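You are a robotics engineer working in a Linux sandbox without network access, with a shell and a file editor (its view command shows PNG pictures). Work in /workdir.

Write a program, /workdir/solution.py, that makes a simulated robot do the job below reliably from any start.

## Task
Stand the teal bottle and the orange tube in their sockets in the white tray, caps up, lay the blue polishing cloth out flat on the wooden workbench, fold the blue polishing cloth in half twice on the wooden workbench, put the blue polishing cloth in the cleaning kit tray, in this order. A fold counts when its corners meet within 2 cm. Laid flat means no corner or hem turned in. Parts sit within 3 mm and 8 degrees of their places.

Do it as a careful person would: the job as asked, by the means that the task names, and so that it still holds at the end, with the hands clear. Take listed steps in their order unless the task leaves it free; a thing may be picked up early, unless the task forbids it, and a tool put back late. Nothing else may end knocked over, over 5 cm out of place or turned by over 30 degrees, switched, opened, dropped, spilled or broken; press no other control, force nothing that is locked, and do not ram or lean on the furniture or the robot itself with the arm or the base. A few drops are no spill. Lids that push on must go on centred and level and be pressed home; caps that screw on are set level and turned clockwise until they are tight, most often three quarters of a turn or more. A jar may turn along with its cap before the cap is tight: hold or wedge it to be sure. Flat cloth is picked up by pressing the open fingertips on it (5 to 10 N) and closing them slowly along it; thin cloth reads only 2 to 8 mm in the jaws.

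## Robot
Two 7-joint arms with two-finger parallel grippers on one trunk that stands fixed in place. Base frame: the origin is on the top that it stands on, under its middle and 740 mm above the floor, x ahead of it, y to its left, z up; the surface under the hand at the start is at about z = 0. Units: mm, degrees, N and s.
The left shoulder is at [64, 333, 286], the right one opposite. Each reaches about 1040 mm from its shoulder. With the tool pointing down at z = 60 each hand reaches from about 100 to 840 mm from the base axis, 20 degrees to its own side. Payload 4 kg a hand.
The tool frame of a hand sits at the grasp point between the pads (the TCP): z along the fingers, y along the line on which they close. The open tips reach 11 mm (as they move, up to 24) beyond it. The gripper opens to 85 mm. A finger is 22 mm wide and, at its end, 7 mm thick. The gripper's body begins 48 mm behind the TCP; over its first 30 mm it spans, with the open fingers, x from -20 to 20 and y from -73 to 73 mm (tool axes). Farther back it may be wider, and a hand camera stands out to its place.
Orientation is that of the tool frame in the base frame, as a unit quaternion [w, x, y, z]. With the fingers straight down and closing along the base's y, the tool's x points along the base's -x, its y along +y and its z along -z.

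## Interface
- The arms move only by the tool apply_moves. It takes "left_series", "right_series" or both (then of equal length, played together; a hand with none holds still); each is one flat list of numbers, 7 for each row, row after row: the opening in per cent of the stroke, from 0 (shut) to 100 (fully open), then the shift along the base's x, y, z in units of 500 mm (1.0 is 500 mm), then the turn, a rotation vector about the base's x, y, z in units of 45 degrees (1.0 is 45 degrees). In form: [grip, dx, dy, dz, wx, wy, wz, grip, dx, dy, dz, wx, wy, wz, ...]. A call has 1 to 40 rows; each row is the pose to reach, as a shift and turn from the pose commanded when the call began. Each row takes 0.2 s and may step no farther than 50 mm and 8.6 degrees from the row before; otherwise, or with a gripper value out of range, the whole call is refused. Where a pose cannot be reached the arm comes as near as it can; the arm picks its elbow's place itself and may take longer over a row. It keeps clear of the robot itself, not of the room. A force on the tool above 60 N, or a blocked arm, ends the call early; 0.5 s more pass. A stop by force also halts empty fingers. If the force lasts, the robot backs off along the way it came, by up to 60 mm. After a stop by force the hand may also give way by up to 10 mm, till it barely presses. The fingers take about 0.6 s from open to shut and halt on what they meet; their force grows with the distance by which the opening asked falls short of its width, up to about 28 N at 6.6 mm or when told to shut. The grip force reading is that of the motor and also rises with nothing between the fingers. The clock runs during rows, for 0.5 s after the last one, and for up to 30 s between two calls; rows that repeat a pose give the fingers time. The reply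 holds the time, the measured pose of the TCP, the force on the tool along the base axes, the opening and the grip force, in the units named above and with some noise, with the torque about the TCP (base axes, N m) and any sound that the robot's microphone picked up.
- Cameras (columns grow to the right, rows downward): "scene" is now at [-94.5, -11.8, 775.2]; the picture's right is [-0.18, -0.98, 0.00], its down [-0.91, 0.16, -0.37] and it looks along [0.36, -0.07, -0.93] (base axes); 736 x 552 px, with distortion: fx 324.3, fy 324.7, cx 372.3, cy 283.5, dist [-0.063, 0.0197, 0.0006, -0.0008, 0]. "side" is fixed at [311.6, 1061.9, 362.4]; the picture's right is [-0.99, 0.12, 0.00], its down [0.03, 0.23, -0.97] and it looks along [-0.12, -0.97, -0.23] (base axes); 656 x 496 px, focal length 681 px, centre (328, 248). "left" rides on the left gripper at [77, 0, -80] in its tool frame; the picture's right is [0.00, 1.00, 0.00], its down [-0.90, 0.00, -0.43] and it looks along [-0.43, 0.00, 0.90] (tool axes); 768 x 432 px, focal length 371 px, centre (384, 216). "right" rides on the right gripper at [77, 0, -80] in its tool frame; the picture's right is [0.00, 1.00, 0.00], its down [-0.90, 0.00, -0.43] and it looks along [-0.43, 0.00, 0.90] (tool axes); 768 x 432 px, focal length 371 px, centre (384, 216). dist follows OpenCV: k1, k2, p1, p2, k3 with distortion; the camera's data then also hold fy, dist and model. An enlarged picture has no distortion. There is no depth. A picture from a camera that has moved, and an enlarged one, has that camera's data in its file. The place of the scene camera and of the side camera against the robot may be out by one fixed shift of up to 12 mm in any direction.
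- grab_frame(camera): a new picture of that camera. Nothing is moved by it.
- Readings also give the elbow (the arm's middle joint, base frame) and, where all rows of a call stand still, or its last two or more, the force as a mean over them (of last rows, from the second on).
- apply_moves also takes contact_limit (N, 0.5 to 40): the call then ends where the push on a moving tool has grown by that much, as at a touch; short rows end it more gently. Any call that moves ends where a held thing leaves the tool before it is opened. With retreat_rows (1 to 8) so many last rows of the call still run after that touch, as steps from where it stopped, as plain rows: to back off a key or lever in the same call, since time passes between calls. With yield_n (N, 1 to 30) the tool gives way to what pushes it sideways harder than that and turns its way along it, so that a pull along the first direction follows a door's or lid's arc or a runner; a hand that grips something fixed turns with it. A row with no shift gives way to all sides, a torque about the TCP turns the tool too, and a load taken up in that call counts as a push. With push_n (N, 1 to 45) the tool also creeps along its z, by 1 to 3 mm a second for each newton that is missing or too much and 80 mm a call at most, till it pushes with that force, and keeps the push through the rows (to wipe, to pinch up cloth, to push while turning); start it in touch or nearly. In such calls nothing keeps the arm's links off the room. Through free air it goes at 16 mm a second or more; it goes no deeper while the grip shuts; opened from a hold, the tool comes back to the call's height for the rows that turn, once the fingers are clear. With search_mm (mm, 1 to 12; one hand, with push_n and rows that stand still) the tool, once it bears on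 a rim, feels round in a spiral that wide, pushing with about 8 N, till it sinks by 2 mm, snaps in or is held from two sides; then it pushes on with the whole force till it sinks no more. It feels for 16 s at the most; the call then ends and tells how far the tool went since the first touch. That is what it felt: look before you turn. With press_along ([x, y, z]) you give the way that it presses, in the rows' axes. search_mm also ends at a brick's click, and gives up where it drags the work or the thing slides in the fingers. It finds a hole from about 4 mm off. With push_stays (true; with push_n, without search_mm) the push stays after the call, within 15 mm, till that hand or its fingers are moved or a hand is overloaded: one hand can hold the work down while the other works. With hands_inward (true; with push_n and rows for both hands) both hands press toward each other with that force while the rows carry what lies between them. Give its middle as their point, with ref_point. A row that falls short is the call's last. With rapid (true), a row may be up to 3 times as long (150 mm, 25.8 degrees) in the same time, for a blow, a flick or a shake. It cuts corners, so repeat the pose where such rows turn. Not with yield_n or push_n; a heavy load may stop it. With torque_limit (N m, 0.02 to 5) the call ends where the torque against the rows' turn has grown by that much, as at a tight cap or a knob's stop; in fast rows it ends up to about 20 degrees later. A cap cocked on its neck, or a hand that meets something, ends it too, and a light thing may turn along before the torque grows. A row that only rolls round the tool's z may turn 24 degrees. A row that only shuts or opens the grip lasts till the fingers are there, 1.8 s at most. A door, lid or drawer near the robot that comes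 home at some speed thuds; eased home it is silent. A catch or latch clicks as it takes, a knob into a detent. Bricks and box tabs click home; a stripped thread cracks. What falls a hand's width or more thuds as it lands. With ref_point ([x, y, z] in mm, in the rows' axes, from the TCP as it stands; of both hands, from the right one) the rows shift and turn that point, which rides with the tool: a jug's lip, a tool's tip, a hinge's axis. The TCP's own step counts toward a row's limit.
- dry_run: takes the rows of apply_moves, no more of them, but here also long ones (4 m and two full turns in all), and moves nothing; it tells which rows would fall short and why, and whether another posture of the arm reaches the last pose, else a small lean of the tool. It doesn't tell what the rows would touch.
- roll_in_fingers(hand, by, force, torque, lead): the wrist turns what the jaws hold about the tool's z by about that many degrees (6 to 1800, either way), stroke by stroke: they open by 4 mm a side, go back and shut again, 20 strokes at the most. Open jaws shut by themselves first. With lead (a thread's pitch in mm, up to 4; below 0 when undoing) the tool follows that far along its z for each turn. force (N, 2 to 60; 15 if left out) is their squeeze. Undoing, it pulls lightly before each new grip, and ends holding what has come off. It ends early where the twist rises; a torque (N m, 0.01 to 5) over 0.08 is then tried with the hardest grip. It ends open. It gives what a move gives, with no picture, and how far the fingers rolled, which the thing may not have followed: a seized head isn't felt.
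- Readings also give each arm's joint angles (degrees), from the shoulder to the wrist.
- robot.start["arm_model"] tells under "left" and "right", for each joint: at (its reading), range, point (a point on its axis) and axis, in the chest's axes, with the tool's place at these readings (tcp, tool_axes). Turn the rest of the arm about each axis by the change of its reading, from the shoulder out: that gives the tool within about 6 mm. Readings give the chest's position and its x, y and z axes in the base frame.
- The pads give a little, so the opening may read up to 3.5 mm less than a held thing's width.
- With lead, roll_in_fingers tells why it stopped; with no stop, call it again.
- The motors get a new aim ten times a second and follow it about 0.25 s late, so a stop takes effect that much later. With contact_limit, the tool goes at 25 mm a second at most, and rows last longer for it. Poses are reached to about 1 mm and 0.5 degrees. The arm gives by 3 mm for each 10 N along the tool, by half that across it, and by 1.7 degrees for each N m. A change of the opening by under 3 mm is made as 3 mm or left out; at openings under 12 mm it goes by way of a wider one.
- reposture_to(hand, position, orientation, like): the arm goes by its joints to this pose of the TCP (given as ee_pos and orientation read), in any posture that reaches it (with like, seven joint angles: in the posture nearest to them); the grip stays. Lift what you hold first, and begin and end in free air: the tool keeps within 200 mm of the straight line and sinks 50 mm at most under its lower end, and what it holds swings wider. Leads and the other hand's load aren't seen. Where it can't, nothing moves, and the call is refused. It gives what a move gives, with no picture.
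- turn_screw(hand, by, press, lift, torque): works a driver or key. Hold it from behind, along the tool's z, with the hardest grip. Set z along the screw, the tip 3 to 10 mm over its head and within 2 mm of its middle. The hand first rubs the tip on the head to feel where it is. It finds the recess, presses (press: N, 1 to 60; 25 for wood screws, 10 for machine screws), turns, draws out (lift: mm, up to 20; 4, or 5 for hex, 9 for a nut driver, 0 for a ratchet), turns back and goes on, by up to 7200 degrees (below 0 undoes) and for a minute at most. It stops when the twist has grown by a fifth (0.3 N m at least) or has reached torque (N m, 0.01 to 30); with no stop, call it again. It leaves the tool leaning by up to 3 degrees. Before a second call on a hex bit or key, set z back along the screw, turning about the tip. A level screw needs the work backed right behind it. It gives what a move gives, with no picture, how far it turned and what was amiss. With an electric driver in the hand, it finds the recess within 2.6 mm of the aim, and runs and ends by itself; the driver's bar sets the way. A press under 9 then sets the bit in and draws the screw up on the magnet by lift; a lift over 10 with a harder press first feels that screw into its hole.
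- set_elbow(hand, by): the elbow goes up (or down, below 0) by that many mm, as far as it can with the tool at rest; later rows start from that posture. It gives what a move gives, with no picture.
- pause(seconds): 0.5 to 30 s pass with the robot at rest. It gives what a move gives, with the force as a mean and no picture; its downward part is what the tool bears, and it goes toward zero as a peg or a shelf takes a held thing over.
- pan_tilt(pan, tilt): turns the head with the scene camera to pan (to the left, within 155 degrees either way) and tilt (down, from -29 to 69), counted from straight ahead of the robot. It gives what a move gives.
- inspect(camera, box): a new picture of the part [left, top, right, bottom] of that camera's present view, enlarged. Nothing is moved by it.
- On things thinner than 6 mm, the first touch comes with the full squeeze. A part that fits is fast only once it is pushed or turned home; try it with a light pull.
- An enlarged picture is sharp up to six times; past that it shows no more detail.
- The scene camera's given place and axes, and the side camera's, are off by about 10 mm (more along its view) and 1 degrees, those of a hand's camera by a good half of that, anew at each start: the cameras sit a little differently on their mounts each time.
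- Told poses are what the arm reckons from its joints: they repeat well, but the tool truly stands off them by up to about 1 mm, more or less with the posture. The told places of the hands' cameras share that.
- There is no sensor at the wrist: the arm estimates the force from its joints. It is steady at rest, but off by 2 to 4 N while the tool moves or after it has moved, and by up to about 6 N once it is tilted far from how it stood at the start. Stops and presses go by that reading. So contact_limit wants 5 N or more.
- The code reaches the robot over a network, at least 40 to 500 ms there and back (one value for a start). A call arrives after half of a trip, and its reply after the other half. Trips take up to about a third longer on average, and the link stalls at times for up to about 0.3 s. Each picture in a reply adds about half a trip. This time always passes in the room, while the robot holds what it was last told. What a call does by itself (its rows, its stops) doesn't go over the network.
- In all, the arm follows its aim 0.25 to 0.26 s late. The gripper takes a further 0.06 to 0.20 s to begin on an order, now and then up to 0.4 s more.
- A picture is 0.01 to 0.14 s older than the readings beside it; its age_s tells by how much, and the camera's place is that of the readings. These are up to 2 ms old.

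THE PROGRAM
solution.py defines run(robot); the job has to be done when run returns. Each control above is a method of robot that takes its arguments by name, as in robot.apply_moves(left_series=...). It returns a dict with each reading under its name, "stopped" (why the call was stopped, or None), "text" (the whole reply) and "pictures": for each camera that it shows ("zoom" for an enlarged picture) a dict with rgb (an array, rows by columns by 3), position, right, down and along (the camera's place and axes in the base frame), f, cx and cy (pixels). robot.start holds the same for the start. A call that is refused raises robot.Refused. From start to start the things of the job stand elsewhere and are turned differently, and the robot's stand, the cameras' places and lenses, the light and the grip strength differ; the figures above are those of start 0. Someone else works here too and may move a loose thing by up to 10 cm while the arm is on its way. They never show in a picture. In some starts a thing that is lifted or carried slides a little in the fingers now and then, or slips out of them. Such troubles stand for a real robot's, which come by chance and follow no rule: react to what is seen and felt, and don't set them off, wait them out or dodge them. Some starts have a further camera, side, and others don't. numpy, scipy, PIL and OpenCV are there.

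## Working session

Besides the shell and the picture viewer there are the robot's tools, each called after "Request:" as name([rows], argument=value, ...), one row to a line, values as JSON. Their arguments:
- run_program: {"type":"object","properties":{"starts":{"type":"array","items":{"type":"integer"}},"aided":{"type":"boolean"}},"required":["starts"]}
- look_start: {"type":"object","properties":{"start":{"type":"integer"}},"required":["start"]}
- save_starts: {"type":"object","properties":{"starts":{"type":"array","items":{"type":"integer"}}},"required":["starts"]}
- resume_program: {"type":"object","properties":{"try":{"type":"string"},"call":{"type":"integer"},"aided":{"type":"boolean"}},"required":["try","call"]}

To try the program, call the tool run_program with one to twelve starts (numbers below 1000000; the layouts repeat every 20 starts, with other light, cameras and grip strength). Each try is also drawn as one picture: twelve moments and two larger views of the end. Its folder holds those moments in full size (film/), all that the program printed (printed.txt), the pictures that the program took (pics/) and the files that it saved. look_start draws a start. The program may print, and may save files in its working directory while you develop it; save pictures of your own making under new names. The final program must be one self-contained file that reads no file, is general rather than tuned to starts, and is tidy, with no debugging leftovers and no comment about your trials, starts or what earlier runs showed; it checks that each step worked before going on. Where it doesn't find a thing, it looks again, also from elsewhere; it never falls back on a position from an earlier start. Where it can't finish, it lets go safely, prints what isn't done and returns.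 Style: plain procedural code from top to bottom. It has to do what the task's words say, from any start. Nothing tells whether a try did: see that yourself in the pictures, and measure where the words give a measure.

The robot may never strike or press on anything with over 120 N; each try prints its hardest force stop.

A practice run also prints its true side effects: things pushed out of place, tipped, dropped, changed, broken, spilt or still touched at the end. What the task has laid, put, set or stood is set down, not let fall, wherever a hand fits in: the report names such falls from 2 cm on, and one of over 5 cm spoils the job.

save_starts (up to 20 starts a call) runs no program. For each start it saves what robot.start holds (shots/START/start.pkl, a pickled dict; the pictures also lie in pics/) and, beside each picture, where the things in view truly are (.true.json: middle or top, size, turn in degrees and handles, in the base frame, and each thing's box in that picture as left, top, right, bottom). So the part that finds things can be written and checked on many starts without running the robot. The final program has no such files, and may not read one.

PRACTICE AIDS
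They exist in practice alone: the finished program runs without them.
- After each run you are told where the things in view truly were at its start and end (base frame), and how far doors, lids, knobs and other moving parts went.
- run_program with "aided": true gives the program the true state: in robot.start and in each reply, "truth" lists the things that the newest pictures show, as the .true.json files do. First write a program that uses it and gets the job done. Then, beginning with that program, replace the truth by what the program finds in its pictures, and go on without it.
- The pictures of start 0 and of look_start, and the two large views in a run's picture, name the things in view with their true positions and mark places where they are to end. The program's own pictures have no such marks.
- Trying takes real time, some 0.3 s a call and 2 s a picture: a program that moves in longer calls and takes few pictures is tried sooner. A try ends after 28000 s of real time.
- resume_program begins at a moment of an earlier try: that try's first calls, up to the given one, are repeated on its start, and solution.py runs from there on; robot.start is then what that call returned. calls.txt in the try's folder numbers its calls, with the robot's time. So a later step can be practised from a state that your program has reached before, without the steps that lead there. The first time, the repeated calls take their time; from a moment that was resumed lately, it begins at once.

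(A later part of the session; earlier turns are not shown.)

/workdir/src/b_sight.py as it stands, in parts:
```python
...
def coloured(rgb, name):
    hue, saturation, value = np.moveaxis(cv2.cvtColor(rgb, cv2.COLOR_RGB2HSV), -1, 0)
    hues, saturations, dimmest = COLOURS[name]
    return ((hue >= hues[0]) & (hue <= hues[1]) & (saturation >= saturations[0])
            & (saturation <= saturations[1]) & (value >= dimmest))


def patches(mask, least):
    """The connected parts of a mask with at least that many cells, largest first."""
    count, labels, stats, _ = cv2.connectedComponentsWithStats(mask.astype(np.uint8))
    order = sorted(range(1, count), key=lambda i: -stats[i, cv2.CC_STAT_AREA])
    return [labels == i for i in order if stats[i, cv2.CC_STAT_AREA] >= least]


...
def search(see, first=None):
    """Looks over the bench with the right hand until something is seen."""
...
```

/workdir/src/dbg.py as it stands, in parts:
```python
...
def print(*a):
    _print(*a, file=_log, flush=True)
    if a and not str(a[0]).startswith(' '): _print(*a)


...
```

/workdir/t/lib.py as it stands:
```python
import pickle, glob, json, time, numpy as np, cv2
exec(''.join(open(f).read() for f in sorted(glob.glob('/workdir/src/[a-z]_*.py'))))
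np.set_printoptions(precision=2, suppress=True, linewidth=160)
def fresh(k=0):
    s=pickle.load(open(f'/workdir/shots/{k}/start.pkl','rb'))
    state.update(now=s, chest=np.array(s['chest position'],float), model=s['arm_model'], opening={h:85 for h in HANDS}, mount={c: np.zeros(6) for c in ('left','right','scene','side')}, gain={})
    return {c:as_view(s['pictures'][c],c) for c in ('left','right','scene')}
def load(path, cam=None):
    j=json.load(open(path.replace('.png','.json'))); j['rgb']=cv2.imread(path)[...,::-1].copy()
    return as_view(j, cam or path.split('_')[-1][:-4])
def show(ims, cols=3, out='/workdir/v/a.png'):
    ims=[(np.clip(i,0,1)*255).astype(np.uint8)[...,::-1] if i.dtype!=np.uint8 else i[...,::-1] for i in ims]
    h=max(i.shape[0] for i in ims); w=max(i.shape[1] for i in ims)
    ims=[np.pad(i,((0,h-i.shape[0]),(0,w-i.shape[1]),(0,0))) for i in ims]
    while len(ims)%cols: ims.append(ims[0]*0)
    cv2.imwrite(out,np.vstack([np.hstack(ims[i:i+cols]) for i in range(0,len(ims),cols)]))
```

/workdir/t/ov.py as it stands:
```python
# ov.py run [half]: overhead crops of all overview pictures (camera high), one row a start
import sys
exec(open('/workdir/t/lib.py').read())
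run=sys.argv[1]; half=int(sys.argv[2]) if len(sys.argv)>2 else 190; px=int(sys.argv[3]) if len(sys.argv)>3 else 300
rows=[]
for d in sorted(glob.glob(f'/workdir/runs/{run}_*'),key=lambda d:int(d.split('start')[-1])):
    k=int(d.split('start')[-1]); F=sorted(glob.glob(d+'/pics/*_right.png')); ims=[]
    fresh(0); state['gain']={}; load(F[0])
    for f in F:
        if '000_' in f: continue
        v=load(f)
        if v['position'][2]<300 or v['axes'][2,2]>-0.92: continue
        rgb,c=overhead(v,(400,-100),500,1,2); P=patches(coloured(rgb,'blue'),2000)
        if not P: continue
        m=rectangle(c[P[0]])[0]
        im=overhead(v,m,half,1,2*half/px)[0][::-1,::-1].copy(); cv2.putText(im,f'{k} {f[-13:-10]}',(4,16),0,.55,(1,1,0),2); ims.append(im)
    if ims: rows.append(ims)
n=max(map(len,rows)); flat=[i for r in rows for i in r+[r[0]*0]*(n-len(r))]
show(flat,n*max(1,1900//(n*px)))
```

Request:
run_program(starts=[0,1,2,4,5,6,7,8,9,10,11,12], aided=true)

```text
start 0: the program ran to its end; ended at 144 s after 56 calls; force stops 0; side effects: none; picture: runs/018_start0/film.png
truly, at the start (base frame, mm): teal mist bottle middle [478.0, -210.0, 16.0], turned -84.0 degrees; orange swab tube middle [330.0, -205.0, 9.0], turned 0.0 degrees; blue polishing cloth middle [364.0, 90.0, 16.0], its own corners [[296.0, 162.0, 13.0], [351.0, 89.0, 1.0], [385.0, -76.0, 1.0], [431.0, 176.0, 1.0]], 36% lying open; wooden workbench top [339.0, -135.0, 0.0], turned 90.0 degrees; cleaning kit tray top [340.0, -353.0, 4.0], turned 90.0 degrees; cleaning kit tray middle [340.0, -385.0, 15.0], turned -90.0 degrees
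truly, at the end (base frame, mm): teal mist bottle middle [478.0, -210.0, 16.0], turned -84.0 degrees; orange swab tube middle [330.0, -205.0, 9.0], turned 0.0 degrees; blue polishing cloth middle [336.0, -356.0, 12.0], its own corners [[290.0, -289.0, 5.0], [292.0, -274.0, 7.0], [251.0, -310.0, 16.0], [249.0, -307.0, 5.0]], 26% lying open; wooden workbench top [339.0, -135.0, 0.0], turned 90.0 degrees; cleaning kit tray top [340.0, -353.0, 4.0], turned 90.0 degrees; cleaning kit tray middle [340.0, -385.0, 15.0], turned -90.0 degrees; purple t-shirt middle [469.0, -717.0, 44.0], its own corners (two of the hem, then the upper outer ends) [[562.0, -709.0, 4.0], [458.0, -736.0, 2.0], [549.0, -589.0, 12.0], [537.0, -777.0, 1.0]], the middle of its top edge [358.0, -686.0, 4.0], 12% lying open
V ((7, 54, 6), (32, 9), (40, 10), (34, 50, 10))
flat [2.0, 2.0] 273 174 2 271 -116 7 553 -123 1 551 155 2 sides 279 290 282 278
drag 15 16 -10 -10
hang1 [2.4, 2.4] along 9 3 lat -8 -11 = 18 18 z 12 16 19 21
fold1 [] along 4 8 lat -11 -8 = 12 11 z 8 8 10 5
drag -15 20 21 -14
hang2 [2.4, 2.0] along 6 9 -9 -6 lat 27 9 -21 -15 = 86 z 16 19 1 4
fold2 [] along 0 5 -19 14 lat 24 25 -30 -19 = 61 z 1 6 18 1
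drag 25 24 13 0
hang3 [2.4] along 12 18 -18 -12 lat 13 17 -16 -14 = 78 z 65 71 34 40
tray [] along 20 22 -20 -22 lat 6 21 -15 -12 = 55 z 5 7 16 5
t 143.4

start 1: the program ran to its end; ended at 138 s after 57 calls; force stops 0; side effects: none; picture: runs/018_start1/film.png
truly, at the start (base frame, mm): teal mist bottle middle [441.0, -202.0, 16.0], turned -94.0 degrees; orange swab tube middle [330.0, -205.0, 9.0], turned 0.0 degrees; blue polishing cloth middle [364.0, 90.0, 16.0], its own corners [[296.0, 162.0, 13.0], [351.0, 89.0, 1.0], [385.0, -77.0, 1.0], [431.0, 175.0, 1.0]], 36% lying open; wooden workbench top [339.0, -135.0, 0.0], turned 90.0 degrees; cleaning kit tray top [340.0, -354.0, 4.0], turned 90.0 degrees; cleaning kit tray middle [340.0, -385.0, 15.0], turned -90.0 degrees
truly, at the end (base frame, mm): teal mist bottle middle [441.0, -202.0, 16.0], turned -94.0 degrees; orange swab tube middle [323.0, -205.0, 9.0], turned 0.0 degrees; blue polishing cloth middle [330.0, -359.0, 18.0], its own corners [[281.0, -307.0, 28.0], [282.0, -318.0, 34.0], [334.0, -322.0, 6.0], [235.0, -273.0, 32.0]], 23% lying open; wooden workbench top [339.0, -135.0, 0.0], turned 90.0 degrees; cleaning kit tray top [340.0, -353.0, 4.0], turned 90.0 degrees; cleaning kit tray middle [340.0, -385.0, 15.0], turned -90.0 degrees; purple t-shirt middle [468.0, -718.0, 44.0], its own corners (two of the hem, then the upper outer ends) [[562.0, -710.0, 4.0], [458.0, -737.0, 2.0], [549.0, -589.0, 12.0], [537.0, -777.0, 1.0]], the middle of its top edge [358.0, -686.0, 4.0], 12% lying open
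V ((7, 54, 16), (40, 9), (40, 10), (34, 50, 10))
flat [1.9, 1.9] 282 181 2 272 -108 6 557 -124 1 560 156 2 sides 279 289 285 280
drag 30 17 -13 -10
hang1 [1.9, 2.4] along 3 2 lat -19 -16 = 23 19 z 26 14 16 29
fold1 [] along -5 6 lat -18 -12 = 19 14 z 8 8 10 10
drag -20 13 13 -6
hang2 [1.6, 1.9] along 2 4 -3 -2 lat 48 36 -15 -69 = 148 z 14 16 9 10
fold2 [] along -3 -5 -46 54 lat 49 46 -41 -54 = 118 z 1 6 6 8
drag 20 25 0 6
hang3 [2.7] along 23 35 -27 -32 lat -8 -22 -26 56 = 151 z 59 71 9 4
tray [] along -2 -1 51 -48 lat -2 -13 -17 32 = 113 z 28 34 6 32
t 137.2

start 2: the program ran to its end; ended at 133 s after 59 calls; force stops 0; side effects: none; picture: runs/018_start2/film.png
truly, at the start (base frame, mm): teal mist bottle middle [444.0, -187.0, 16.0], turned -95.0 degrees; orange swab tube middle [330.0, -205.0, 9.0], turned 0.0 degrees; blue polishing cloth middle [364.0, 90.0, 16.0], its own corners [[296.0, 162.0, 13.0], [351.0, 89.0, 1.0], [385.0, -76.0, 1.0], [431.0, 176.0, 1.0]], 36% lying open; wooden workbench top [339.0, -135.0, 0.0], turned 90.0 degrees; cleaning kit tray top [340.0, -353.0, 4.0], turned 90.0 degrees; cleaning kit tray middle [340.0, -385.0, 15.0], turned -90.0 degrees
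truly, at the end (base frame, mm): teal mist bottle middle [444.0, -187.0, 16.0], turned -95.0 degrees; orange swab tube middle [330.0, -205.0, 9.0], turned 0.0 degrees; blue polishing cloth middle [348.0, -352.0, 12.0], its own corners [[296.0, -313.0, 5.0], [298.0, -264.0, 11.0], [298.0, -265.0, 9.0], [271.0, -327.0, 5.0]], 25% lying open; wooden workbench top [339.0, -135.0, 0.0], turned 90.0 degrees; cleaning kit tray top [340.0, -353.0, 4.0], turned 90.0 degrees; cleaning kit tray middle [340.0, -385.0, 15.0], turned -90.0 degrees; purple t-shirt middle [469.0, -717.0, 44.0], its own corners (two of the hem, then the upper outer ends) [[562.0, -709.0, 4.0], [458.0, -736.0, 2.0], [549.0, -589.0, 12.0], [537.0, -777.0, 1.0]], the middle of its top edge [358.0, -686.0, 4.0], 12% lying open
V ((7, 54, 26), (32, 9), (50, 10), (34, 50, 10))
flat [1.9, 1.7] 280 174 3 278 -115 6 562 -123 1 561 156 1 sides 282 289 284 279
missed [1.2, 1.9]
drag 18 16 -14 -10
hang1 [1.9, 1.9] along 9 3 lat -8 -11 = 16 28 z 13 14 17 22
fold1 [] along 6 6 lat -8 -7 = 11 9 z 9 8 6 5
drag -21 33 39 -19
hang2 [2.4, 2.9] along -2 8 3 -9 lat -5 6 21 -21 = 58 z 26 36 31 19
fold2 [] along 16 -5 -6 -6 lat -8 20 19 -31 = 51 z 1 6 5 1
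drag 13 21 18 17
hang3 [3.1] along -24 18 13 -6 lat -14 28 20 -33 = 76 z 33 75 70 51
tray [] along 5 7 7 -20 lat -21 28 27 -35 = 69 z 5 11 9 5
t 133.0

start 4: the program ran to its end; ended at 146 s after 57 calls; force stops 0; side effects: none; picture: runs/018_start4/film.png
truly, at the start (base frame, mm): teal mist bottle middle [468.0, -188.0, 16.0], turned -97.0 degrees; orange swab tube middle [330.0, -205.0, 9.0], turned 0.0 degrees; blue polishing cloth middle [364.0, 90.0, 16.0], its own corners [[296.0, 162.0, 13.0], [351.0, 89.0, 1.0], [385.0, -76.0, 1.0], [431.0, 176.0, 1.0]], 36% lying open; wooden workbench top [339.0, -135.0, 0.0], turned 90.0 degrees; cleaning kit tray top [340.0, -353.0, 4.0], turned 90.0 degrees; cleaning kit tray middle [340.0, -385.0, 15.0], turned -90.0 degrees
truly, at the end (base frame, mm): teal mist bottle middle [468.0, -188.0, 16.0], turned -97.0 degrees; orange swab tube middle [330.0, -205.0, 9.0], turned 0.0 degrees; blue polishing cloth middle [337.0, -354.0, 11.0], its own corners [[291.0, -295.0, 5.0], [277.0, -294.0, 18.0], [260.0, -296.0, 11.0], [278.0, -329.0, 5.0]], 25% lying open; wooden workbench top [339.0, -135.0, 0.0], turned 90.0 degrees; cleaning kit tray top [340.0, -353.0, 4.0], turned 90.0 degrees; cleaning kit tray middle [340.0, -385.0, 15.0], turned -90.0 degrees; purple t-shirt middle [469.0, -717.0, 44.0], its own corners (two of the hem, then the upper outer ends) [[562.0, -709.0, 4.0], [458.0, -736.0, 2.0], [549.0, -589.0, 12.0], [537.0, -777.0, 1.0]], the middle of its top edge [358.0, -686.0, 4.0], 12% lying open
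V ((7, 54, 6), (40, 9), (50, 10), (34, 50, 10))
flat [2.2, 1.4] 278 178 3 271 -111 7 557 -123 1 549 155 1 sides 272 289 286 278
drag 16 17 -13 -5
hang1 [2.2, 2.2] along 9 -1 lat -7 -10 = 22 21 z 16 16 15 25
fold1 [] along 6 7 lat -10 -8 = 13 11 z 10 8 8 5
drag -18 27 23 -17
hang2 [3.6, 3.2] along -2 12 -6 -4 lat -4 11 9 -16 = 47 z 18 31 14 15
fold2 [] along 18 -4 -10 -4 lat -4 14 9 -19 = 34 z 1 10 7 4
drag -14 23 10 4
hang3 [3.2] along -1 12 -7 -3 lat 11 -9 3 -4 = 50 z 33 46 27 31
tray [] along 14 0 -16 2 lat 8 10 8 -26 = 38 z 5 18 11 5
t 144.7

start 5: the program ran to its end; ended at 132 s after 57 calls; force stops 0; side effects: none; picture: runs/018_start5/film.png
truly, at the start (base frame, mm): teal mist bottle middle [422.0, -195.0, 16.0], turned -93.0 degrees; orange swab tube middle [330.0, -205.0, 9.0], turned 0.0 degrees; blue polishing cloth middle [364.0, 90.0, 16.0], its own corners [[296.0, 162.0, 13.0], [351.0, 89.0, 1.0], [385.0, -76.0, 1.0], [431.0, 176.0, 1.0]], 36% lying open; wooden workbench top [339.0, -135.0, 0.0], turned 90.0 degrees; cleaning kit tray top [340.0, -353.0, 4.0], turned 90.0 degrees; cleaning kit tray middle [340.0, -385.0, 15.0], turned -90.0 degrees
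truly, at the end (base frame, mm): teal mist bottle middle [422.0, -195.0, 16.0], turned -93.0 degrees; orange swab tube middle [330.0, -205.0, 9.0], turned 0.0 degrees; blue polishing cloth middle [336.0, -364.0, 10.0], its own corners [[286.0, -275.0, 5.0], [281.0, -322.0, 16.0], [239.0, -348.0, 20.0], [239.0, -339.0, 12.0]], 28% lying open; wooden workbench top [339.0, -135.0, 0.0], turned 90.0 degrees; cleaning kit tray top [340.0, -353.0, 4.0], turned 90.0 degrees; cleaning kit tray middle [340.0, -385.0, 15.0], turned -90.0 degrees; purple t-shirt middle [469.0, -717.0, 44.0], its own corners (two of the hem, then the upper outer ends) [[562.0, -709.0, 4.0], [458.0, -736.0, 2.0], [549.0, -589.0, 12.0], [537.0, -777.0, 1.0]], the middle of its top edge [358.0, -686.0, 4.0], 12% lying open
V ((7, 54, 16), (32, 9), (40, 10), (40, 62, 10))
flat [2.0, 1.7] 277 173 2 274 -115 6 555 -122 1 557 156 1 sides 281 288 281 278
drag 15 16 -7 -8
hang1 [2.5, 2.0] along 15 1 lat -9 -12 = 29 20 z 15 16 17 30
fold1 [] along 4 4 lat -9 -7 = 11 8 z 11 8 9 7
drag -15 19 19 -14
hang2 [2.0, 2.0] along 6 6 -10 -2 lat 35 20 -24 -32 = 87 z 16 16 1 9
fold2 [] along 6 1 -15 8 lat 36 24 -26 -35 = 71 z 1 6 1 1
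drag 17 22 -8 11
hang3 [3.1] along 14 24 -28 -10 lat 43 2 -23 -23 = 92 z 59 69 16 34
tray [] along 25 20 -22 -22 lat 46 -1 -27 -18 = 88 z 5 16 20 12
t 132.0

start 6: the program ran to its end; ended at 127 s after 60 calls; force stops 0; side effects: none; picture: runs/018_start6/film.png
truly, at the start (base frame, mm): teal mist bottle middle [459.0, -197.0, 16.0], turned -87.0 degrees; orange swab tube middle [330.0, -205.0, 9.0], turned 0.0 degrees; blue polishing cloth middle [364.0, 90.0, 16.0], its own corners [[296.0, 162.0, 13.0], [351.0, 89.0, 1.0], [385.0, -76.0, 1.0], [431.0, 176.0, 1.0]], 36% lying open; wooden workbench top [339.0, -135.0, 0.0], turned 90.0 degrees; cleaning kit tray top [340.0, -353.0, 4.0], turned 90.0 degrees; cleaning kit tray middle [340.0, -385.0, 15.0], turned -90.0 degrees
truly, at the end (base frame, mm): teal mist bottle middle [459.0, -197.0, 16.0], turned -87.0 degrees; orange swab tube middle [316.0, -205.0, 9.0], turned -14.0 degrees; blue polishing cloth middle [330.0, -381.0, 18.0], its own corners [[279.0, -335.0, 5.0], [303.0, -294.0, 11.0], [252.0, -381.0, 15.0], [239.0, -386.0, 19.0]], 25% lying open; wooden workbench top [339.0, -135.0, 0.0], turned 90.0 degrees; cleaning kit tray top [340.0, -353.0, 4.0], turned 90.0 degrees; cleaning kit tray middle [340.0, -385.0, 15.0], turned -90.0 degrees; purple t-shirt middle [469.0, -717.0, 44.0], its own corners (two of the hem, then the upper outer ends) [[562.0, -709.0, 4.0], [458.0, -736.0, 2.0], [549.0, -589.0, 12.0], [537.0, -777.0, 1.0]], the middle of its top edge [358.0, -686.0, 4.0], 12% lying open
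V ((7, 54, 26), (40, 9), (40, 10), (40, 62, 10))
flat [2.0, 2.0] 281 176 3 276 -113 7 559 -124 1 560 156 1 sides 280 289 283 280
drag 19 17 -12 -10
hang1 [1.7, 2.0] along 7 0 lat -13 -16 = 20 29 z 23 15 15 30
fold1 [] along -2 6 lat -17 -14 = 17 15 z 9 9 8 7
missed [0.3, 2.0]
drag -28 15 10 -5
hang2 [2.0, 2.0] along 7 10 -7 -9 lat 36 31 -34 -33 = 122 z 21 24 7 5
fold2 [] along 23 -9 -48 33 lat 46 48 -74 -20 = 140 z 1 5 7 5
drag 3 31 2 6
hang3 [2.3] along 19 46 -44 -22 lat 31 51 -58 -25 = 157 z 69 96 6 28
tray [] along 11 35 -16 -29 lat 14 55 -32 -37 = 112 z 5 11 15 19
t 126.5

start 7: the program ran to its end; ended at 126 s after 59 calls; force stops 0; side effects: none; picture: runs/018_start7/film.png
truly, at the start (base frame, mm): teal mist bottle middle [467.0, -184.0, 16.0], turned -71.0 degrees; orange swab tube middle [330.0, -205.0, 9.0], turned 0.0 degrees; blue polishing cloth middle [364.0, 90.0, 16.0], its own corners [[296.0, 162.0, 13.0], [351.0, 89.0, 1.0], [385.0, -76.0, 1.0], [431.0, 176.0, 1.0]], 36% lying open; wooden workbench top [339.0, -135.0, 0.0], turned 90.0 degrees; cleaning kit tray top [340.0, -353.0, 4.0], turned 90.0 degrees; cleaning kit tray middle [340.0, -385.0, 15.0], turned -90.0 degrees
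truly, at the end (base frame, mm): teal mist bottle middle [467.0, -184.0, 16.0], turned -71.0 degrees; orange swab tube middle [330.0, -205.0, 9.0], turned 0.0 degrees; blue polishing cloth middle [350.0, -344.0, 9.0], its own corners [[301.0, -282.0, 5.0], [296.0, -270.0, 15.0], [280.0, -280.0, 14.0], [276.0, -289.0, 5.0]], 24% lying open; wooden workbench top [339.0, -135.0, 0.0], turned 90.0 degrees; cleaning kit tray top [340.0, -353.0, 4.0], turned 90.0 degrees; cleaning kit tray middle [340.0, -385.0, 15.0], turned -90.0 degrees; purple t-shirt middle [469.0, -717.0, 44.0], its own corners (two of the hem, then the upper outer ends) [[562.0, -709.0, 4.0], [458.0, -736.0, 2.0], [549.0, -589.0, 12.0], [537.0, -777.0, 1.0]], the middle of its top edge [358.0, -686.0, 4.0], 12% lying open
V ((7, 54, 6), (32, 9), (50, 10), (40, 62, 10))
flat [2.1, 1.7] 278 179 2 272 -109 7 553 -120 1 548 155 2 sides 271 288 281 275
missed [1.3, 2.1]
drag 15 16 -14 -8
hang1 [2.1, 2.1] along 12 2 lat -9 -14 = 24 25 z 14 14 16 26
fold1 [] along 6 7 lat -12 -9 = 14 11 z 10 8 7 5
drag -19 26 24 -17
hang2 [2.7, 3.1] along -1 11 -5 -5 lat 4 6 -1 -10 = 40 z 18 30 14 14
fold2 [] along -1 11 -5 -5 lat 1 7 -1 -8 = 24 z 1 10 7 1
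drag 16 16 16 16
hang3 [4.8] along -10 18 -2 -6 lat 0 7 0 -7 = 46 z 55 83 64 60
tray [] along 13 8 -8 -12 lat -2 10 0 -9 = 29 z 5 15 14 5
t 126.2

start 8: the program ran to its end; ended at 128 s after 57 calls; force stops 0; side effects: none; picture: runs/018_start8/film.png
truly, at the start (base frame, mm): teal mist bottle middle [463.0, -199.0, 16.0], turned -87.0 degrees; orange swab tube middle [330.0, -205.0, 9.0], turned 0.0 degrees; blue polishing cloth middle [364.0, 90.0, 16.0], its own corners [[296.0, 162.0, 13.0], [351.0, 89.0, 1.0], [385.0, -76.0, 1.0], [431.0, 176.0, 1.0]], 36% lying open; wooden workbench top [339.0, -135.0, 0.0], turned 90.0 degrees; cleaning kit tray top [340.0, -353.0, 4.0], turned 90.0 degrees; cleaning kit tray middle [340.0, -385.0, 15.0], turned -90.0 degrees
truly, at the end (base frame, mm): teal mist bottle middle [463.0, -199.0, 16.0], turned -87.0 degrees; orange swab tube middle [330.0, -205.0, 9.0], turned 0.0 degrees; blue polishing cloth middle [346.0, -350.0, 11.0], its own corners [[300.0, -286.0, 5.0], [294.0, -276.0, 15.0], [278.0, -286.0, 13.0], [277.0, -298.0, 5.0]], 22% lying open; wooden workbench top [339.0, -135.0, 0.0], turned 90.0 degrees; cleaning kit tray top [340.0, -353.0, 4.0], turned 90.0 degrees; cleaning kit tray middle [340.0, -385.0, 15.0], turned -90.0 degrees; purple t-shirt middle [469.0, -717.0, 44.0], its own corners (two of the hem, then the upper outer ends) [[562.0, -709.0, 4.0], [458.0, -736.0, 2.0], [549.0, -589.0, 12.0], [537.0, -777.0, 1.0]], the middle of its top edge [358.0, -686.0, 4.0], 12% lying open
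V ((7, 54, 16), (40, 9), (50, 10), (40, 62, 10))
flat [2.1, 1.8] 283 190 2 269 -99 6 550 -124 1 557 157 1 sides 276 289 282 281
drag 17 17 -14 -8
hang1 [2.1, 2.1] along 10 5 lat -11 -18 = 23 28 z 14 14 19 24
fold1 [] along 6 7 lat -13 -14 = 15 15 z 10 8 7 5
drag -20 24 24 -17
hang2 [2.8, 2.8] along 2 13 -9 -7 lat 13 -3 0 -10 = 53 z 24 35 13 15
fold2 [] along 1 11 -6 -6 lat 4 8 -2 -10 = 26 z 1 9 7 1
drag 16 14 16 15
hang3 [3.8] along -12 18 2 -8 lat 2 6 0 -10 = 53 z 54 85 68 59
tray [] along 13 7 -9 -10 lat 0 10 0 -12 = 30 z 5 15 13 5
t 127.3

start 9: the program ran to its end; ended at 130 s after 56 calls; force stops 0; side effects: none; picture: runs/018_start9/film.png
truly, at the start (base frame, mm): teal mist bottle middle [476.0, -201.0, 16.0], turned -79.0 degrees; orange swab tube middle [330.0, -205.0, 9.0], turned 0.0 degrees; blue polishing cloth middle [364.0, 90.0, 16.0], its own corners [[296.0, 162.0, 13.0], [351.0, 89.0, 1.0], [385.0, -76.0, 1.0], [431.0, 176.0, 1.0]], 36% lying open; wooden workbench top [339.0, -135.0, 0.0], turned 90.0 degrees; cleaning kit tray top [340.0, -353.0, 4.0], turned 90.0 degrees; cleaning kit tray middle [340.0, -385.0, 15.0], turned -90.0 degrees
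truly, at the end (base frame, mm): teal mist bottle middle [476.0, -201.0, 16.0], turned -79.0 degrees; orange swab tube middle [317.0, -205.0, 9.0], turned -3.0 degrees; blue polishing cloth middle [328.0, -362.0, 17.0], its own corners [[275.0, -279.0, 5.0], [303.0, -283.0, 12.0], [287.0, -379.0, 5.0], [302.0, -313.0, 5.0]], 28% lying open; wooden workbench top [339.0, -135.0, 0.0], turned 90.0 degrees; cleaning kit tray top [340.0, -353.0, 4.0], turned 90.0 degrees; cleaning kit tray middle [340.0, -385.0, 15.0], turned -90.0 degrees; purple t-shirt middle [469.0, -717.0, 44.0], its own corners (two of the hem, then the upper outer ends) [[562.0, -709.0, 4.0], [458.0, -736.0, 2.0], [549.0, -589.0, 12.0], [537.0, -777.0, 1.0]], the middle of its top edge [358.0, -686.0, 4.0], 12% lying open
V ((7, 54, 26), (32, 9), (40, 10), (30, 44, 10))
flat [1.6, 1.6] 276 171 3 275 -117 6 563 -124 1 556 158 1 sides 280 288 288 282
drag 15 17 -12 -7
hang1 [1.6, 1.9] along -13 3 lat -28 -22 = 43 26 z 18 14 17 5
fold1 [] along 27 7 lat -44 -18 = 52 19 z 7 7 9 1
drag -19 19 19 -18
hang2 [1.6, 1.9] along -11 25 -4 -11 lat 37 42 -44 -35 = 149 z 1 37 8 1
fold2 [] along -15 8 -16 24 lat 25 51 -59 -18 = 113 z 1 4 6 1
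drag 14 27 0 4
hang3 [1.9] along 5 38 -19 -25 lat -2 33 -50 20 = 109 z 35 68 11 5
tray [] along -17 11 -5 10 lat 34 30 -66 0 = 101 z 5 12 5 5
t 129.9

start 10: the program ran to its end; ended at 141 s after 56 calls; force stops 0; side effects: none; picture: runs/018_start10/film.png
truly, at the start (base frame, mm): teal mist bottle middle [461.0, -196.0, 16.0], turned -100.0 degrees; orange swab tube middle [330.0, -205.0, 9.0], turned 0.0 degrees; blue polishing cloth middle [364.0, 90.0, 16.0], its own corners [[296.0, 162.0, 13.0], [351.0, 89.0, 1.0], [385.0, -76.0, 1.0], [431.0, 176.0, 1.0]], 36% lying open; wooden workbench top [339.0, -135.0, 0.0], turned 90.0 degrees; cleaning kit tray top [340.0, -353.0, 4.0], turned 90.0 degrees; cleaning kit tray middle [340.0, -385.0, 15.0], turned -90.0 degrees
truly, at the end (base frame, mm): teal mist bottle middle [461.0, -196.0, 16.0], turned -100.0 degrees; orange swab tube middle [330.0, -205.0, 9.0], turned 0.0 degrees; blue polishing cloth middle [341.0, -368.0, 11.0], its own corners [[277.0, -283.0, 5.0], [288.0, -294.0, 11.0], [254.0, -361.0, 20.0], [279.0, -352.0, 5.0]], 27% lying open; wooden workbench top [339.0, -135.0, 0.0], turned 90.0 degrees; cleaning kit tray top [340.0, -353.0, 4.0], turned 90.0 degrees; cleaning kit tray middle [340.0, -385.0, 15.0], turned -90.0 degrees; purple t-shirt middle [469.0, -717.0, 44.0], its own corners (two of the hem, then the upper outer ends) [[562.0, -709.0, 4.0], [458.0, -736.0, 2.0], [549.0, -589.0, 12.0], [537.0, -777.0, 1.0]], the middle of its top edge [358.0, -686.0, 4.0], 12% lying open
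V ((7, 54, 6), (40, 9), (40, 10), (30, 44, 10))
flat [2.4, 1.6] 281 184 2 267 -105 7 550 -123 1 553 155 2 sides 274 289 284 278
drag 17 17 -14 -6
hang1 [2.0, 2.0] along 11 3 lat -6 -9 = 20 18 z 13 16 19 24
fold1 [] along 5 5 lat -9 -8 = 11 10 z 11 8 5 6
drag -16 20 20 -12
hang2 [2.4, 2.0] along 12 12 -14 -10 lat 40 -6 -25 -8 = 74 z 26 26 1 5
fold2 [] along 36 7 -32 -10 lat 36 23 -40 -19 = 103 z 1 15 14 5
drag -17 26 13 3
hang3 [2.8] along 13 23 -16 -21 lat 41 14 -33 -22 = 81 z 53 63 24 19
tray [] along 2 14 -20 4 lat 40 28 -38 -30 = 83 z 5 11 20 5
t 140.9

start 11: the program ran to its end; ended at 136 s after 60 calls; force stops 0; side effects: none; picture: runs/018_start11/film.png
truly, at the start (base frame, mm): teal mist bottle middle [469.0, -191.0, 16.0], turned -111.0 degrees; orange swab tube middle [330.0, -205.0, 9.0], turned 0.0 degrees; blue polishing cloth middle [364.0, 90.0, 16.0], its own corners [[296.0, 162.0, 13.0], [351.0, 89.0, 1.0], [385.0, -76.0, 1.0], [431.0, 176.0, 1.0]], 36% lying open; wooden workbench top [339.0, -135.0, 0.0], turned 90.0 degrees; cleaning kit tray top [340.0, -353.0, 4.0], turned 90.0 degrees; cleaning kit tray middle [340.0, -385.0, 15.0], turned -90.0 degrees
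truly, at the end (base frame, mm): teal mist bottle middle [469.0, -191.0, 16.0], turned -111.0 degrees; orange swab tube middle [270.0, -208.0, 9.0], turned 4.0 degrees; blue polishing cloth middle [323.0, -352.0, 18.0], its own corners [[271.0, -298.0, 5.0], [280.0, -298.0, 29.0], [273.0, -316.0, 7.0], [351.0, -327.0, 14.0]], 21% lying open; wooden workbench top [339.0, -135.0, 0.0], turned 90.0 degrees; cleaning kit tray top [340.0, -353.0, 4.0], turned 90.0 degrees; cleaning kit tray middle [340.0, -385.0, 15.0], turned -90.0 degrees; purple t-shirt middle [469.0, -717.0, 44.0], its own corners (two of the hem, then the upper outer ends) [[562.0, -709.0, 4.0], [458.0, -736.0, 2.0], [549.0, -589.0, 12.0], [537.0, -777.0, 1.0]], the middle of its top edge [358.0, -686.0, 4.0], 12% lying open
V ((7, 54, 16), (32, 9), (50, 10), (30, 44, 10))
flat [2.4, 1.5] 306 177 1 273 -110 6 558 -121 1 560 156 2 sides 255 289 285 277
missed [0.8, 2.0]
drag -4 18 -12 -5
hang1 [2.0, 2.0] along 40 3 lat 5 5 = 41 18 z 1 14 17 41
fold1 [] along 41 1 lat 8 10 = 42 12 z 1 14 7 5
drag -17 20 20 -17
hang2 [3.2, 10.8] along 14 2 -12 -4 lat 53 34 -39 -48 = 116 z 26 14 1 9
fold2 [] along 17 0 -13 -4 lat 64 40 -47 -56 = 122 z 1 7 1 1
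drag 25 20 -17 0
hang3 [2.4] along -2 32 -21 -10 lat 10 15 0 -24 = 140 z 24 58 5 16
tray [] along -23 -14 -21 57 lat 12 12 -6 -17 = 86 z 5 29 7 14
t 135.0

start 12: the program ran to its end; ended at 146 s after 58 calls; force stops 0; side effects: none; picture: runs/018_start12/film.png
truly, at the start (base frame, mm): teal mist bottle middle [436.0, -203.0, 16.0], turned -101.0 degrees; orange swab tube middle [330.0, -205.0, 9.0], turned 0.0 degrees; blue polishing cloth middle [364.0, 90.0, 16.0], its own corners [[296.0, 162.0, 13.0], [351.0, 89.0, 1.0], [385.0, -76.0, 1.0], [431.0, 176.0, 1.0]], 36% lying open; wooden workbench top [339.0, -135.0, 0.0], turned 90.0 degrees; cleaning kit tray top [340.0, -353.0, 4.0], turned 90.0 degrees
truly, at the end (base frame, mm): teal mist bottle middle [436.0, -203.0, 16.0], turned -101.0 degrees; orange swab tube middle [299.0, -218.0, 9.0], turned -179.0 degrees; blue polishing cloth middle [313.0, -337.0, 19.0], its own corners [[256.0, -268.0, 7.0], [291.0, -297.0, 17.0], [240.0, -286.0, 16.0], [257.0, -254.0, 19.0]], 23% lying open; wooden workbench top [339.0, -135.0, 0.0], turned 90.0 degrees; cleaning kit tray top [340.0, -353.0, 4.0], turned 90.0 degrees; cleaning kit tray middle [340.0, -385.0, 15.0], turned -90.0 degrees; purple t-shirt middle [469.0, -717.0, 44.0], its own corners (two of the hem, then the upper outer ends) [[562.0, -709.0, 4.0], [458.0, -736.0, 2.0], [549.0, -589.0, 12.0], [537.0, -777.0, 1.0]], the middle of its top edge [358.0, -686.0, 4.0], 12% lying open
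V ((7, 54, 26), (40, 9), (50, 10), (30, 44, 10))
flat [2.0, 1.5] 283 189 1 270 -101 6 550 -118 6 558 158 1 sides 277 290 281 276
drag 16 18 -10 -6
hang1 [2.0, 2.0] along 9 2 lat -12 -9 = 22 16 z 13 17 19 22
fold1 [] along 5 6 lat -12 -11 = 13 13 z 8 8 9 5
drag -19 24 23 -18
hang2 [3.3, 2.9] along 1 9 -4 -7 lat 15 -7 -2 -6 = 34 z 22 30 17 14
fold2 [] along 23 -3 -14 -6 lat 12 -1 2 -13 = 41 z 1 11 16 1
drag 10 11 12 11
hang3 [2.0] along -15 43 -27 -1 lat -1 -41 4 37 = 113 z 22 80 10 36
tray [] along -5 30 -21 -4 lat 8 -21 -10 22 = 55 z 7 17 16 19
t 145.6
```

```bash
cd /workdir && python3 t/ov.py 018 170 300
```

```text
(no output)
```

View /workdir/v/a.png

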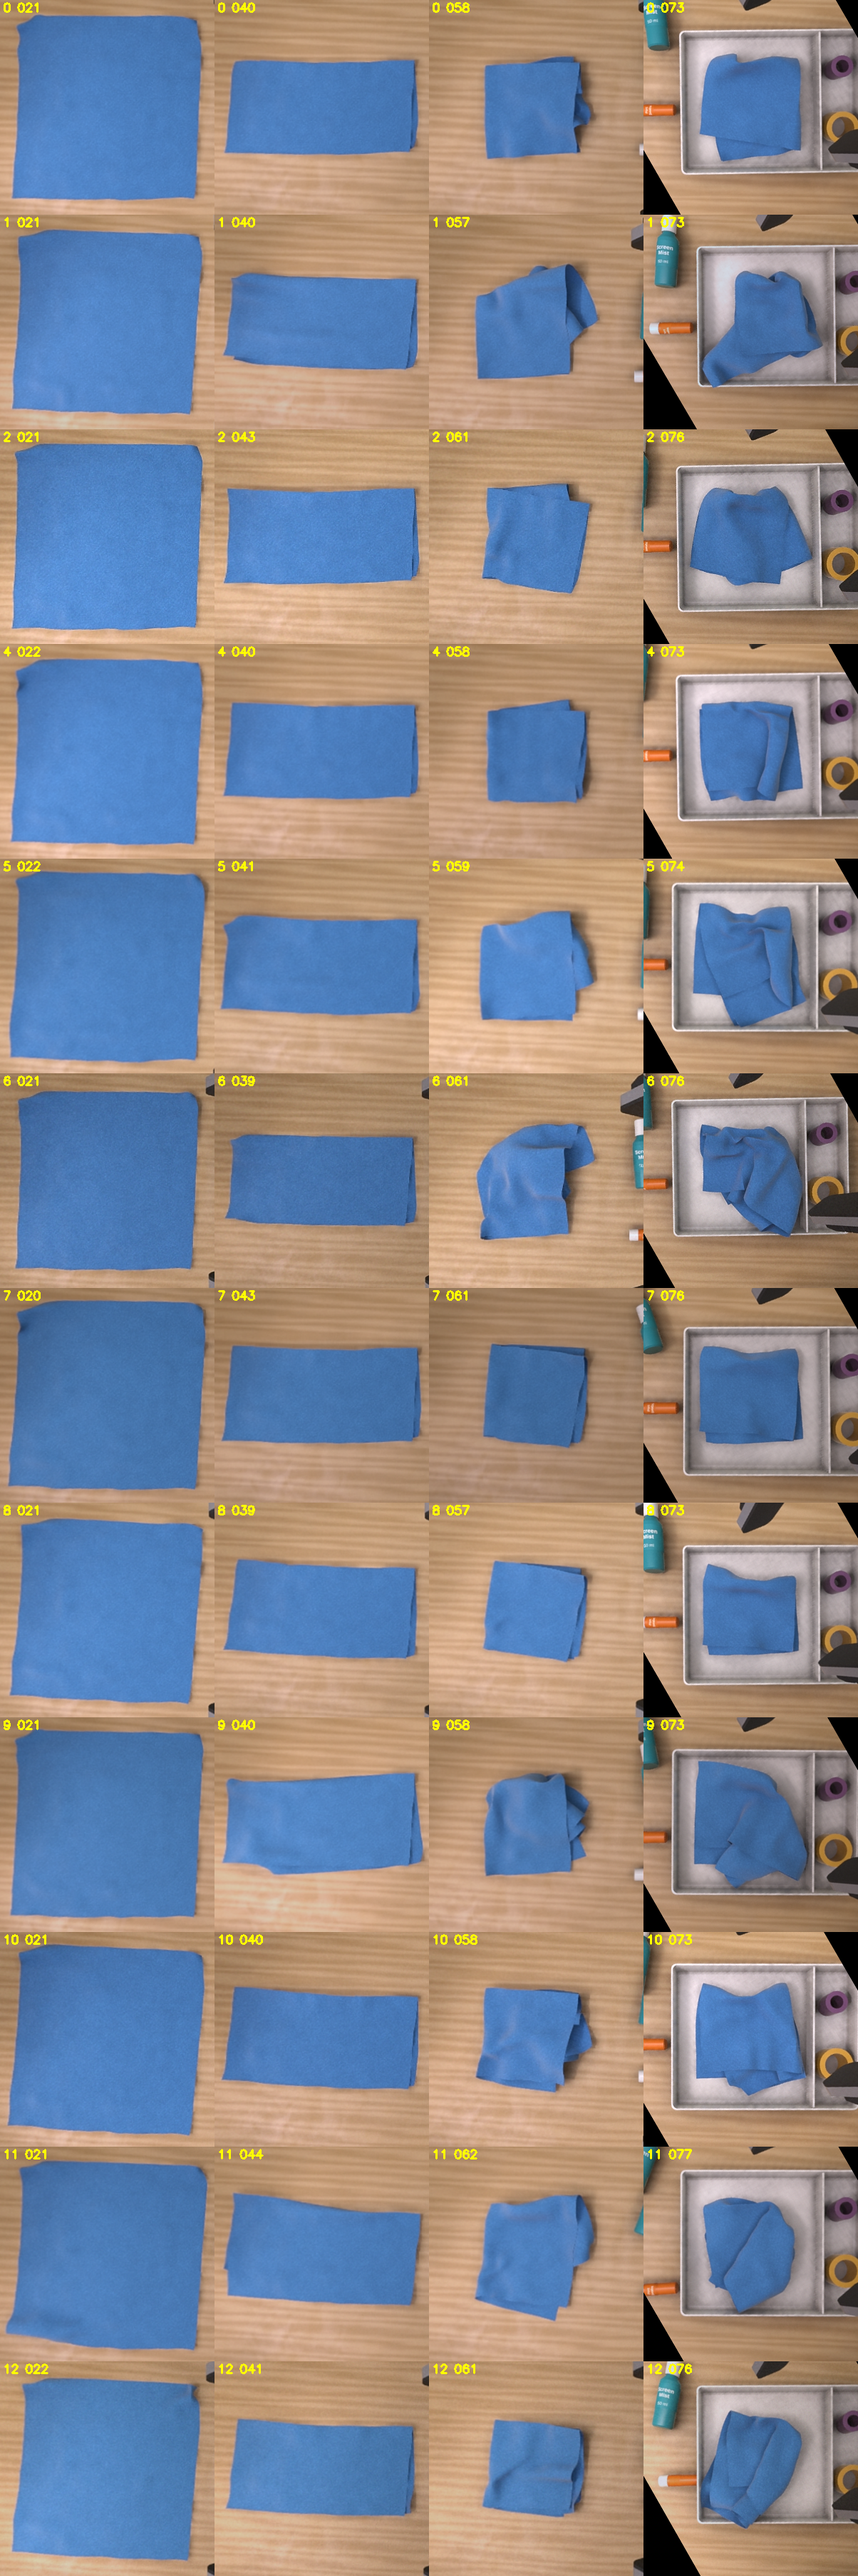

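```bash
cd /workdir && cat > t/side.py <<'EOF'
import sys
exec(open('/workdir/t/lib.py').read())
run=sys.argv[1]; starts=sys.argv[2].split(','); ims=[]
for k in starts:
    for f in sorted(glob.glob(f'/workdir/runs/{run}_start{k}/pics/*_side.png')):
        if '000_' in f: continue
        im=cv2.imread(f)[...,::-1].copy(); m=coloured(im.astype(np.float32)/255,'blue')&(cv2.cvtColor(im,cv2.COLOR_RGB2HSV)[...,1]>90)
        m[:200]=0
        P=patches(m,150)
        if not P: continue
        y,x=np.nonzero(P[0]); cx,cy=int(x.mean()),int(y.mean())
        c=np.pad(im,((80,80),(80,80),(0,0)))[cy:cy+160,cx:cx+160]; c=cv2.resize(c,None,fx=2,fy=2,interpolation=cv2.INTER_CUBIC); cv2.putText(c,f'{k} {f[-12:-9]}',(4,16),0,.55,(255,255,0),2); ims.append(c)
show(ims,6)
EOF
python3 t/side.py 018 2,4,7,8,10,12
```

```text
(no output)
```

View /workdir/v/a.png

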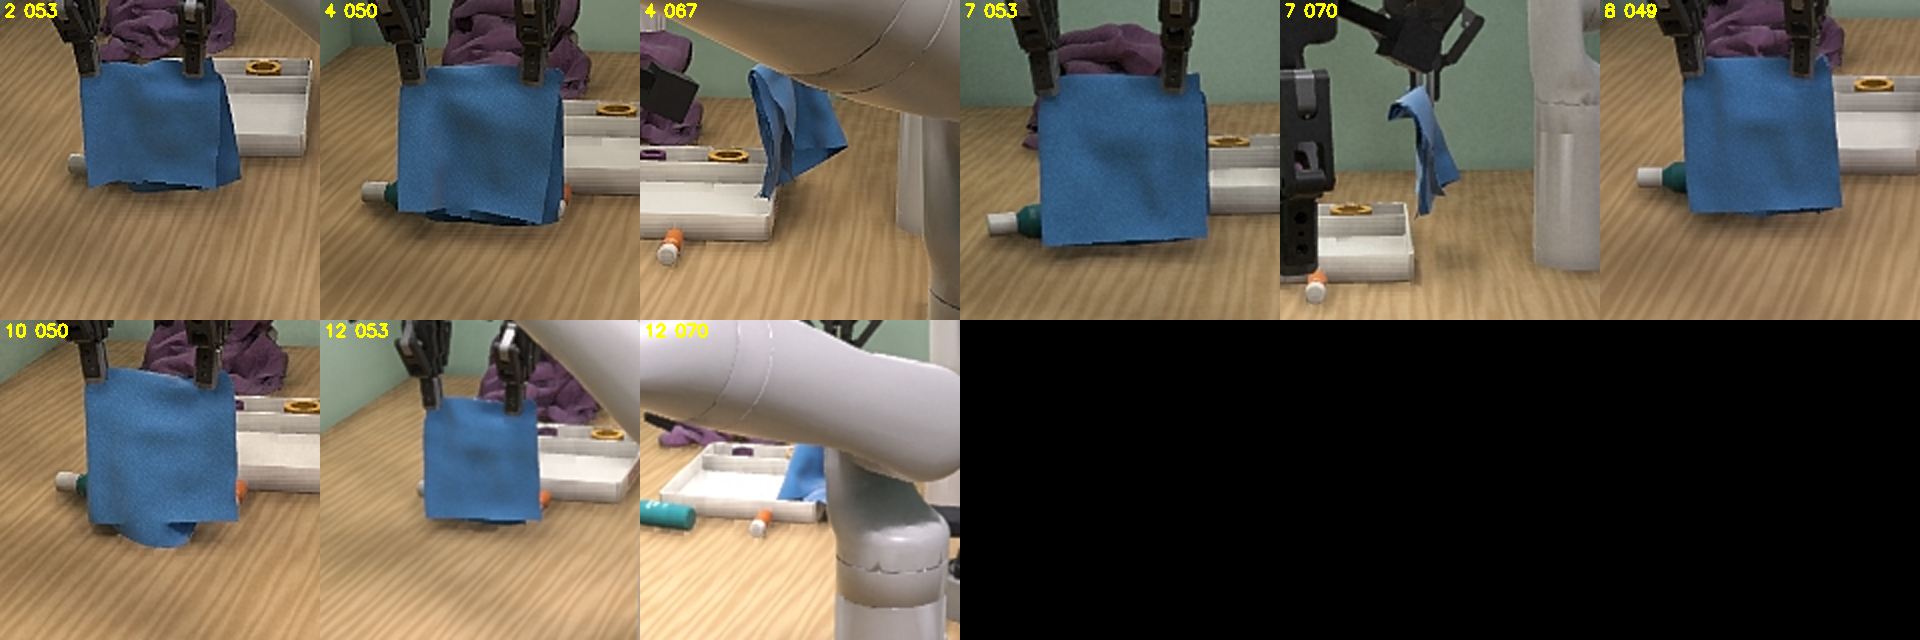

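```bash
cd /workdir && cat > t/flare.py <<'EOF'
import re,sys,glob,numpy as np
for d in sorted(glob.glob(f'runs/{sys.argv[1]}_*'),key=lambda d:int(d.split('start')[-1])):
    L=open(d+'/log.txt').read().splitlines(); out=[]
    for i,l in enumerate(L):
        if l.startswith('hang'):
            C=np.array(eval(re.search(r'\[\[.*\]\]',L[i-1]).group()))
            j=i-1
            while ' p[' not in L[j]: j-=1
            P=np.array([[int(x) for x in m.split()] for m in re.findall(r'p\[([^\]]*)\]',L[j])]).mean(0)
            a=1 if l[4]=='2' else 0
            out.append(l[:5]+' '+' '.join('%4d'%x for x in C[:,a]-P[a]))
    print(d[-7:],' | '.join(out))
EOF
python3 t/flare.py 018
```

```text
_start0 hang1  -17  -16   -2   -4 | hang2   26  -27   28   53 | hang3   28  -19  -37  -11
_start1 hang1    1  -11   -1   14 | hang2   19  -23   11   74 | hang3    5  -46   92   -5
_start2 hang1   -7   -3   22    3 | hang2   28  -26   14   21 | hang3   39   -9   14    6
_start4 hang1  -29  -21   -2  -10 | hang2   17  -22   -6   13 | hang3   31  -13   14   26
_start5 hang1   -6  -13    3   17 | hang2   25  -18   45   49 | hang3   36  -33  -12   12
_start6 hang1   -9  -21    3    4 | hang2   30  -22    3   76 | hang3   16  -22   46   -7
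_start7 hang1  -14  -16    4    4 | hang2   24  -13   -2   16 | hang3   18  -18   -4    8
_start8 hang1  -10  -18    2    7 | hang2   21  -29   -4   14 | hang3   12  -31  -25    3
_start9 hang1   -7  -12    1   23 | hang2   11  -49   21   70 | hang3   28   -1   42   65
start10 hang1   -7  -17   -2    7 | hang2   33  -23   29   48 | hang3   27  -26   11   21
start11 hang1   17  -16    2   22 | hang2    2  -18   45   45 | hang3   25  -36   39   92
start12 hang1  -10  -21   -9    5 | hang2   19   -6  -11   13 | hang3   -6  -63   13    1
```

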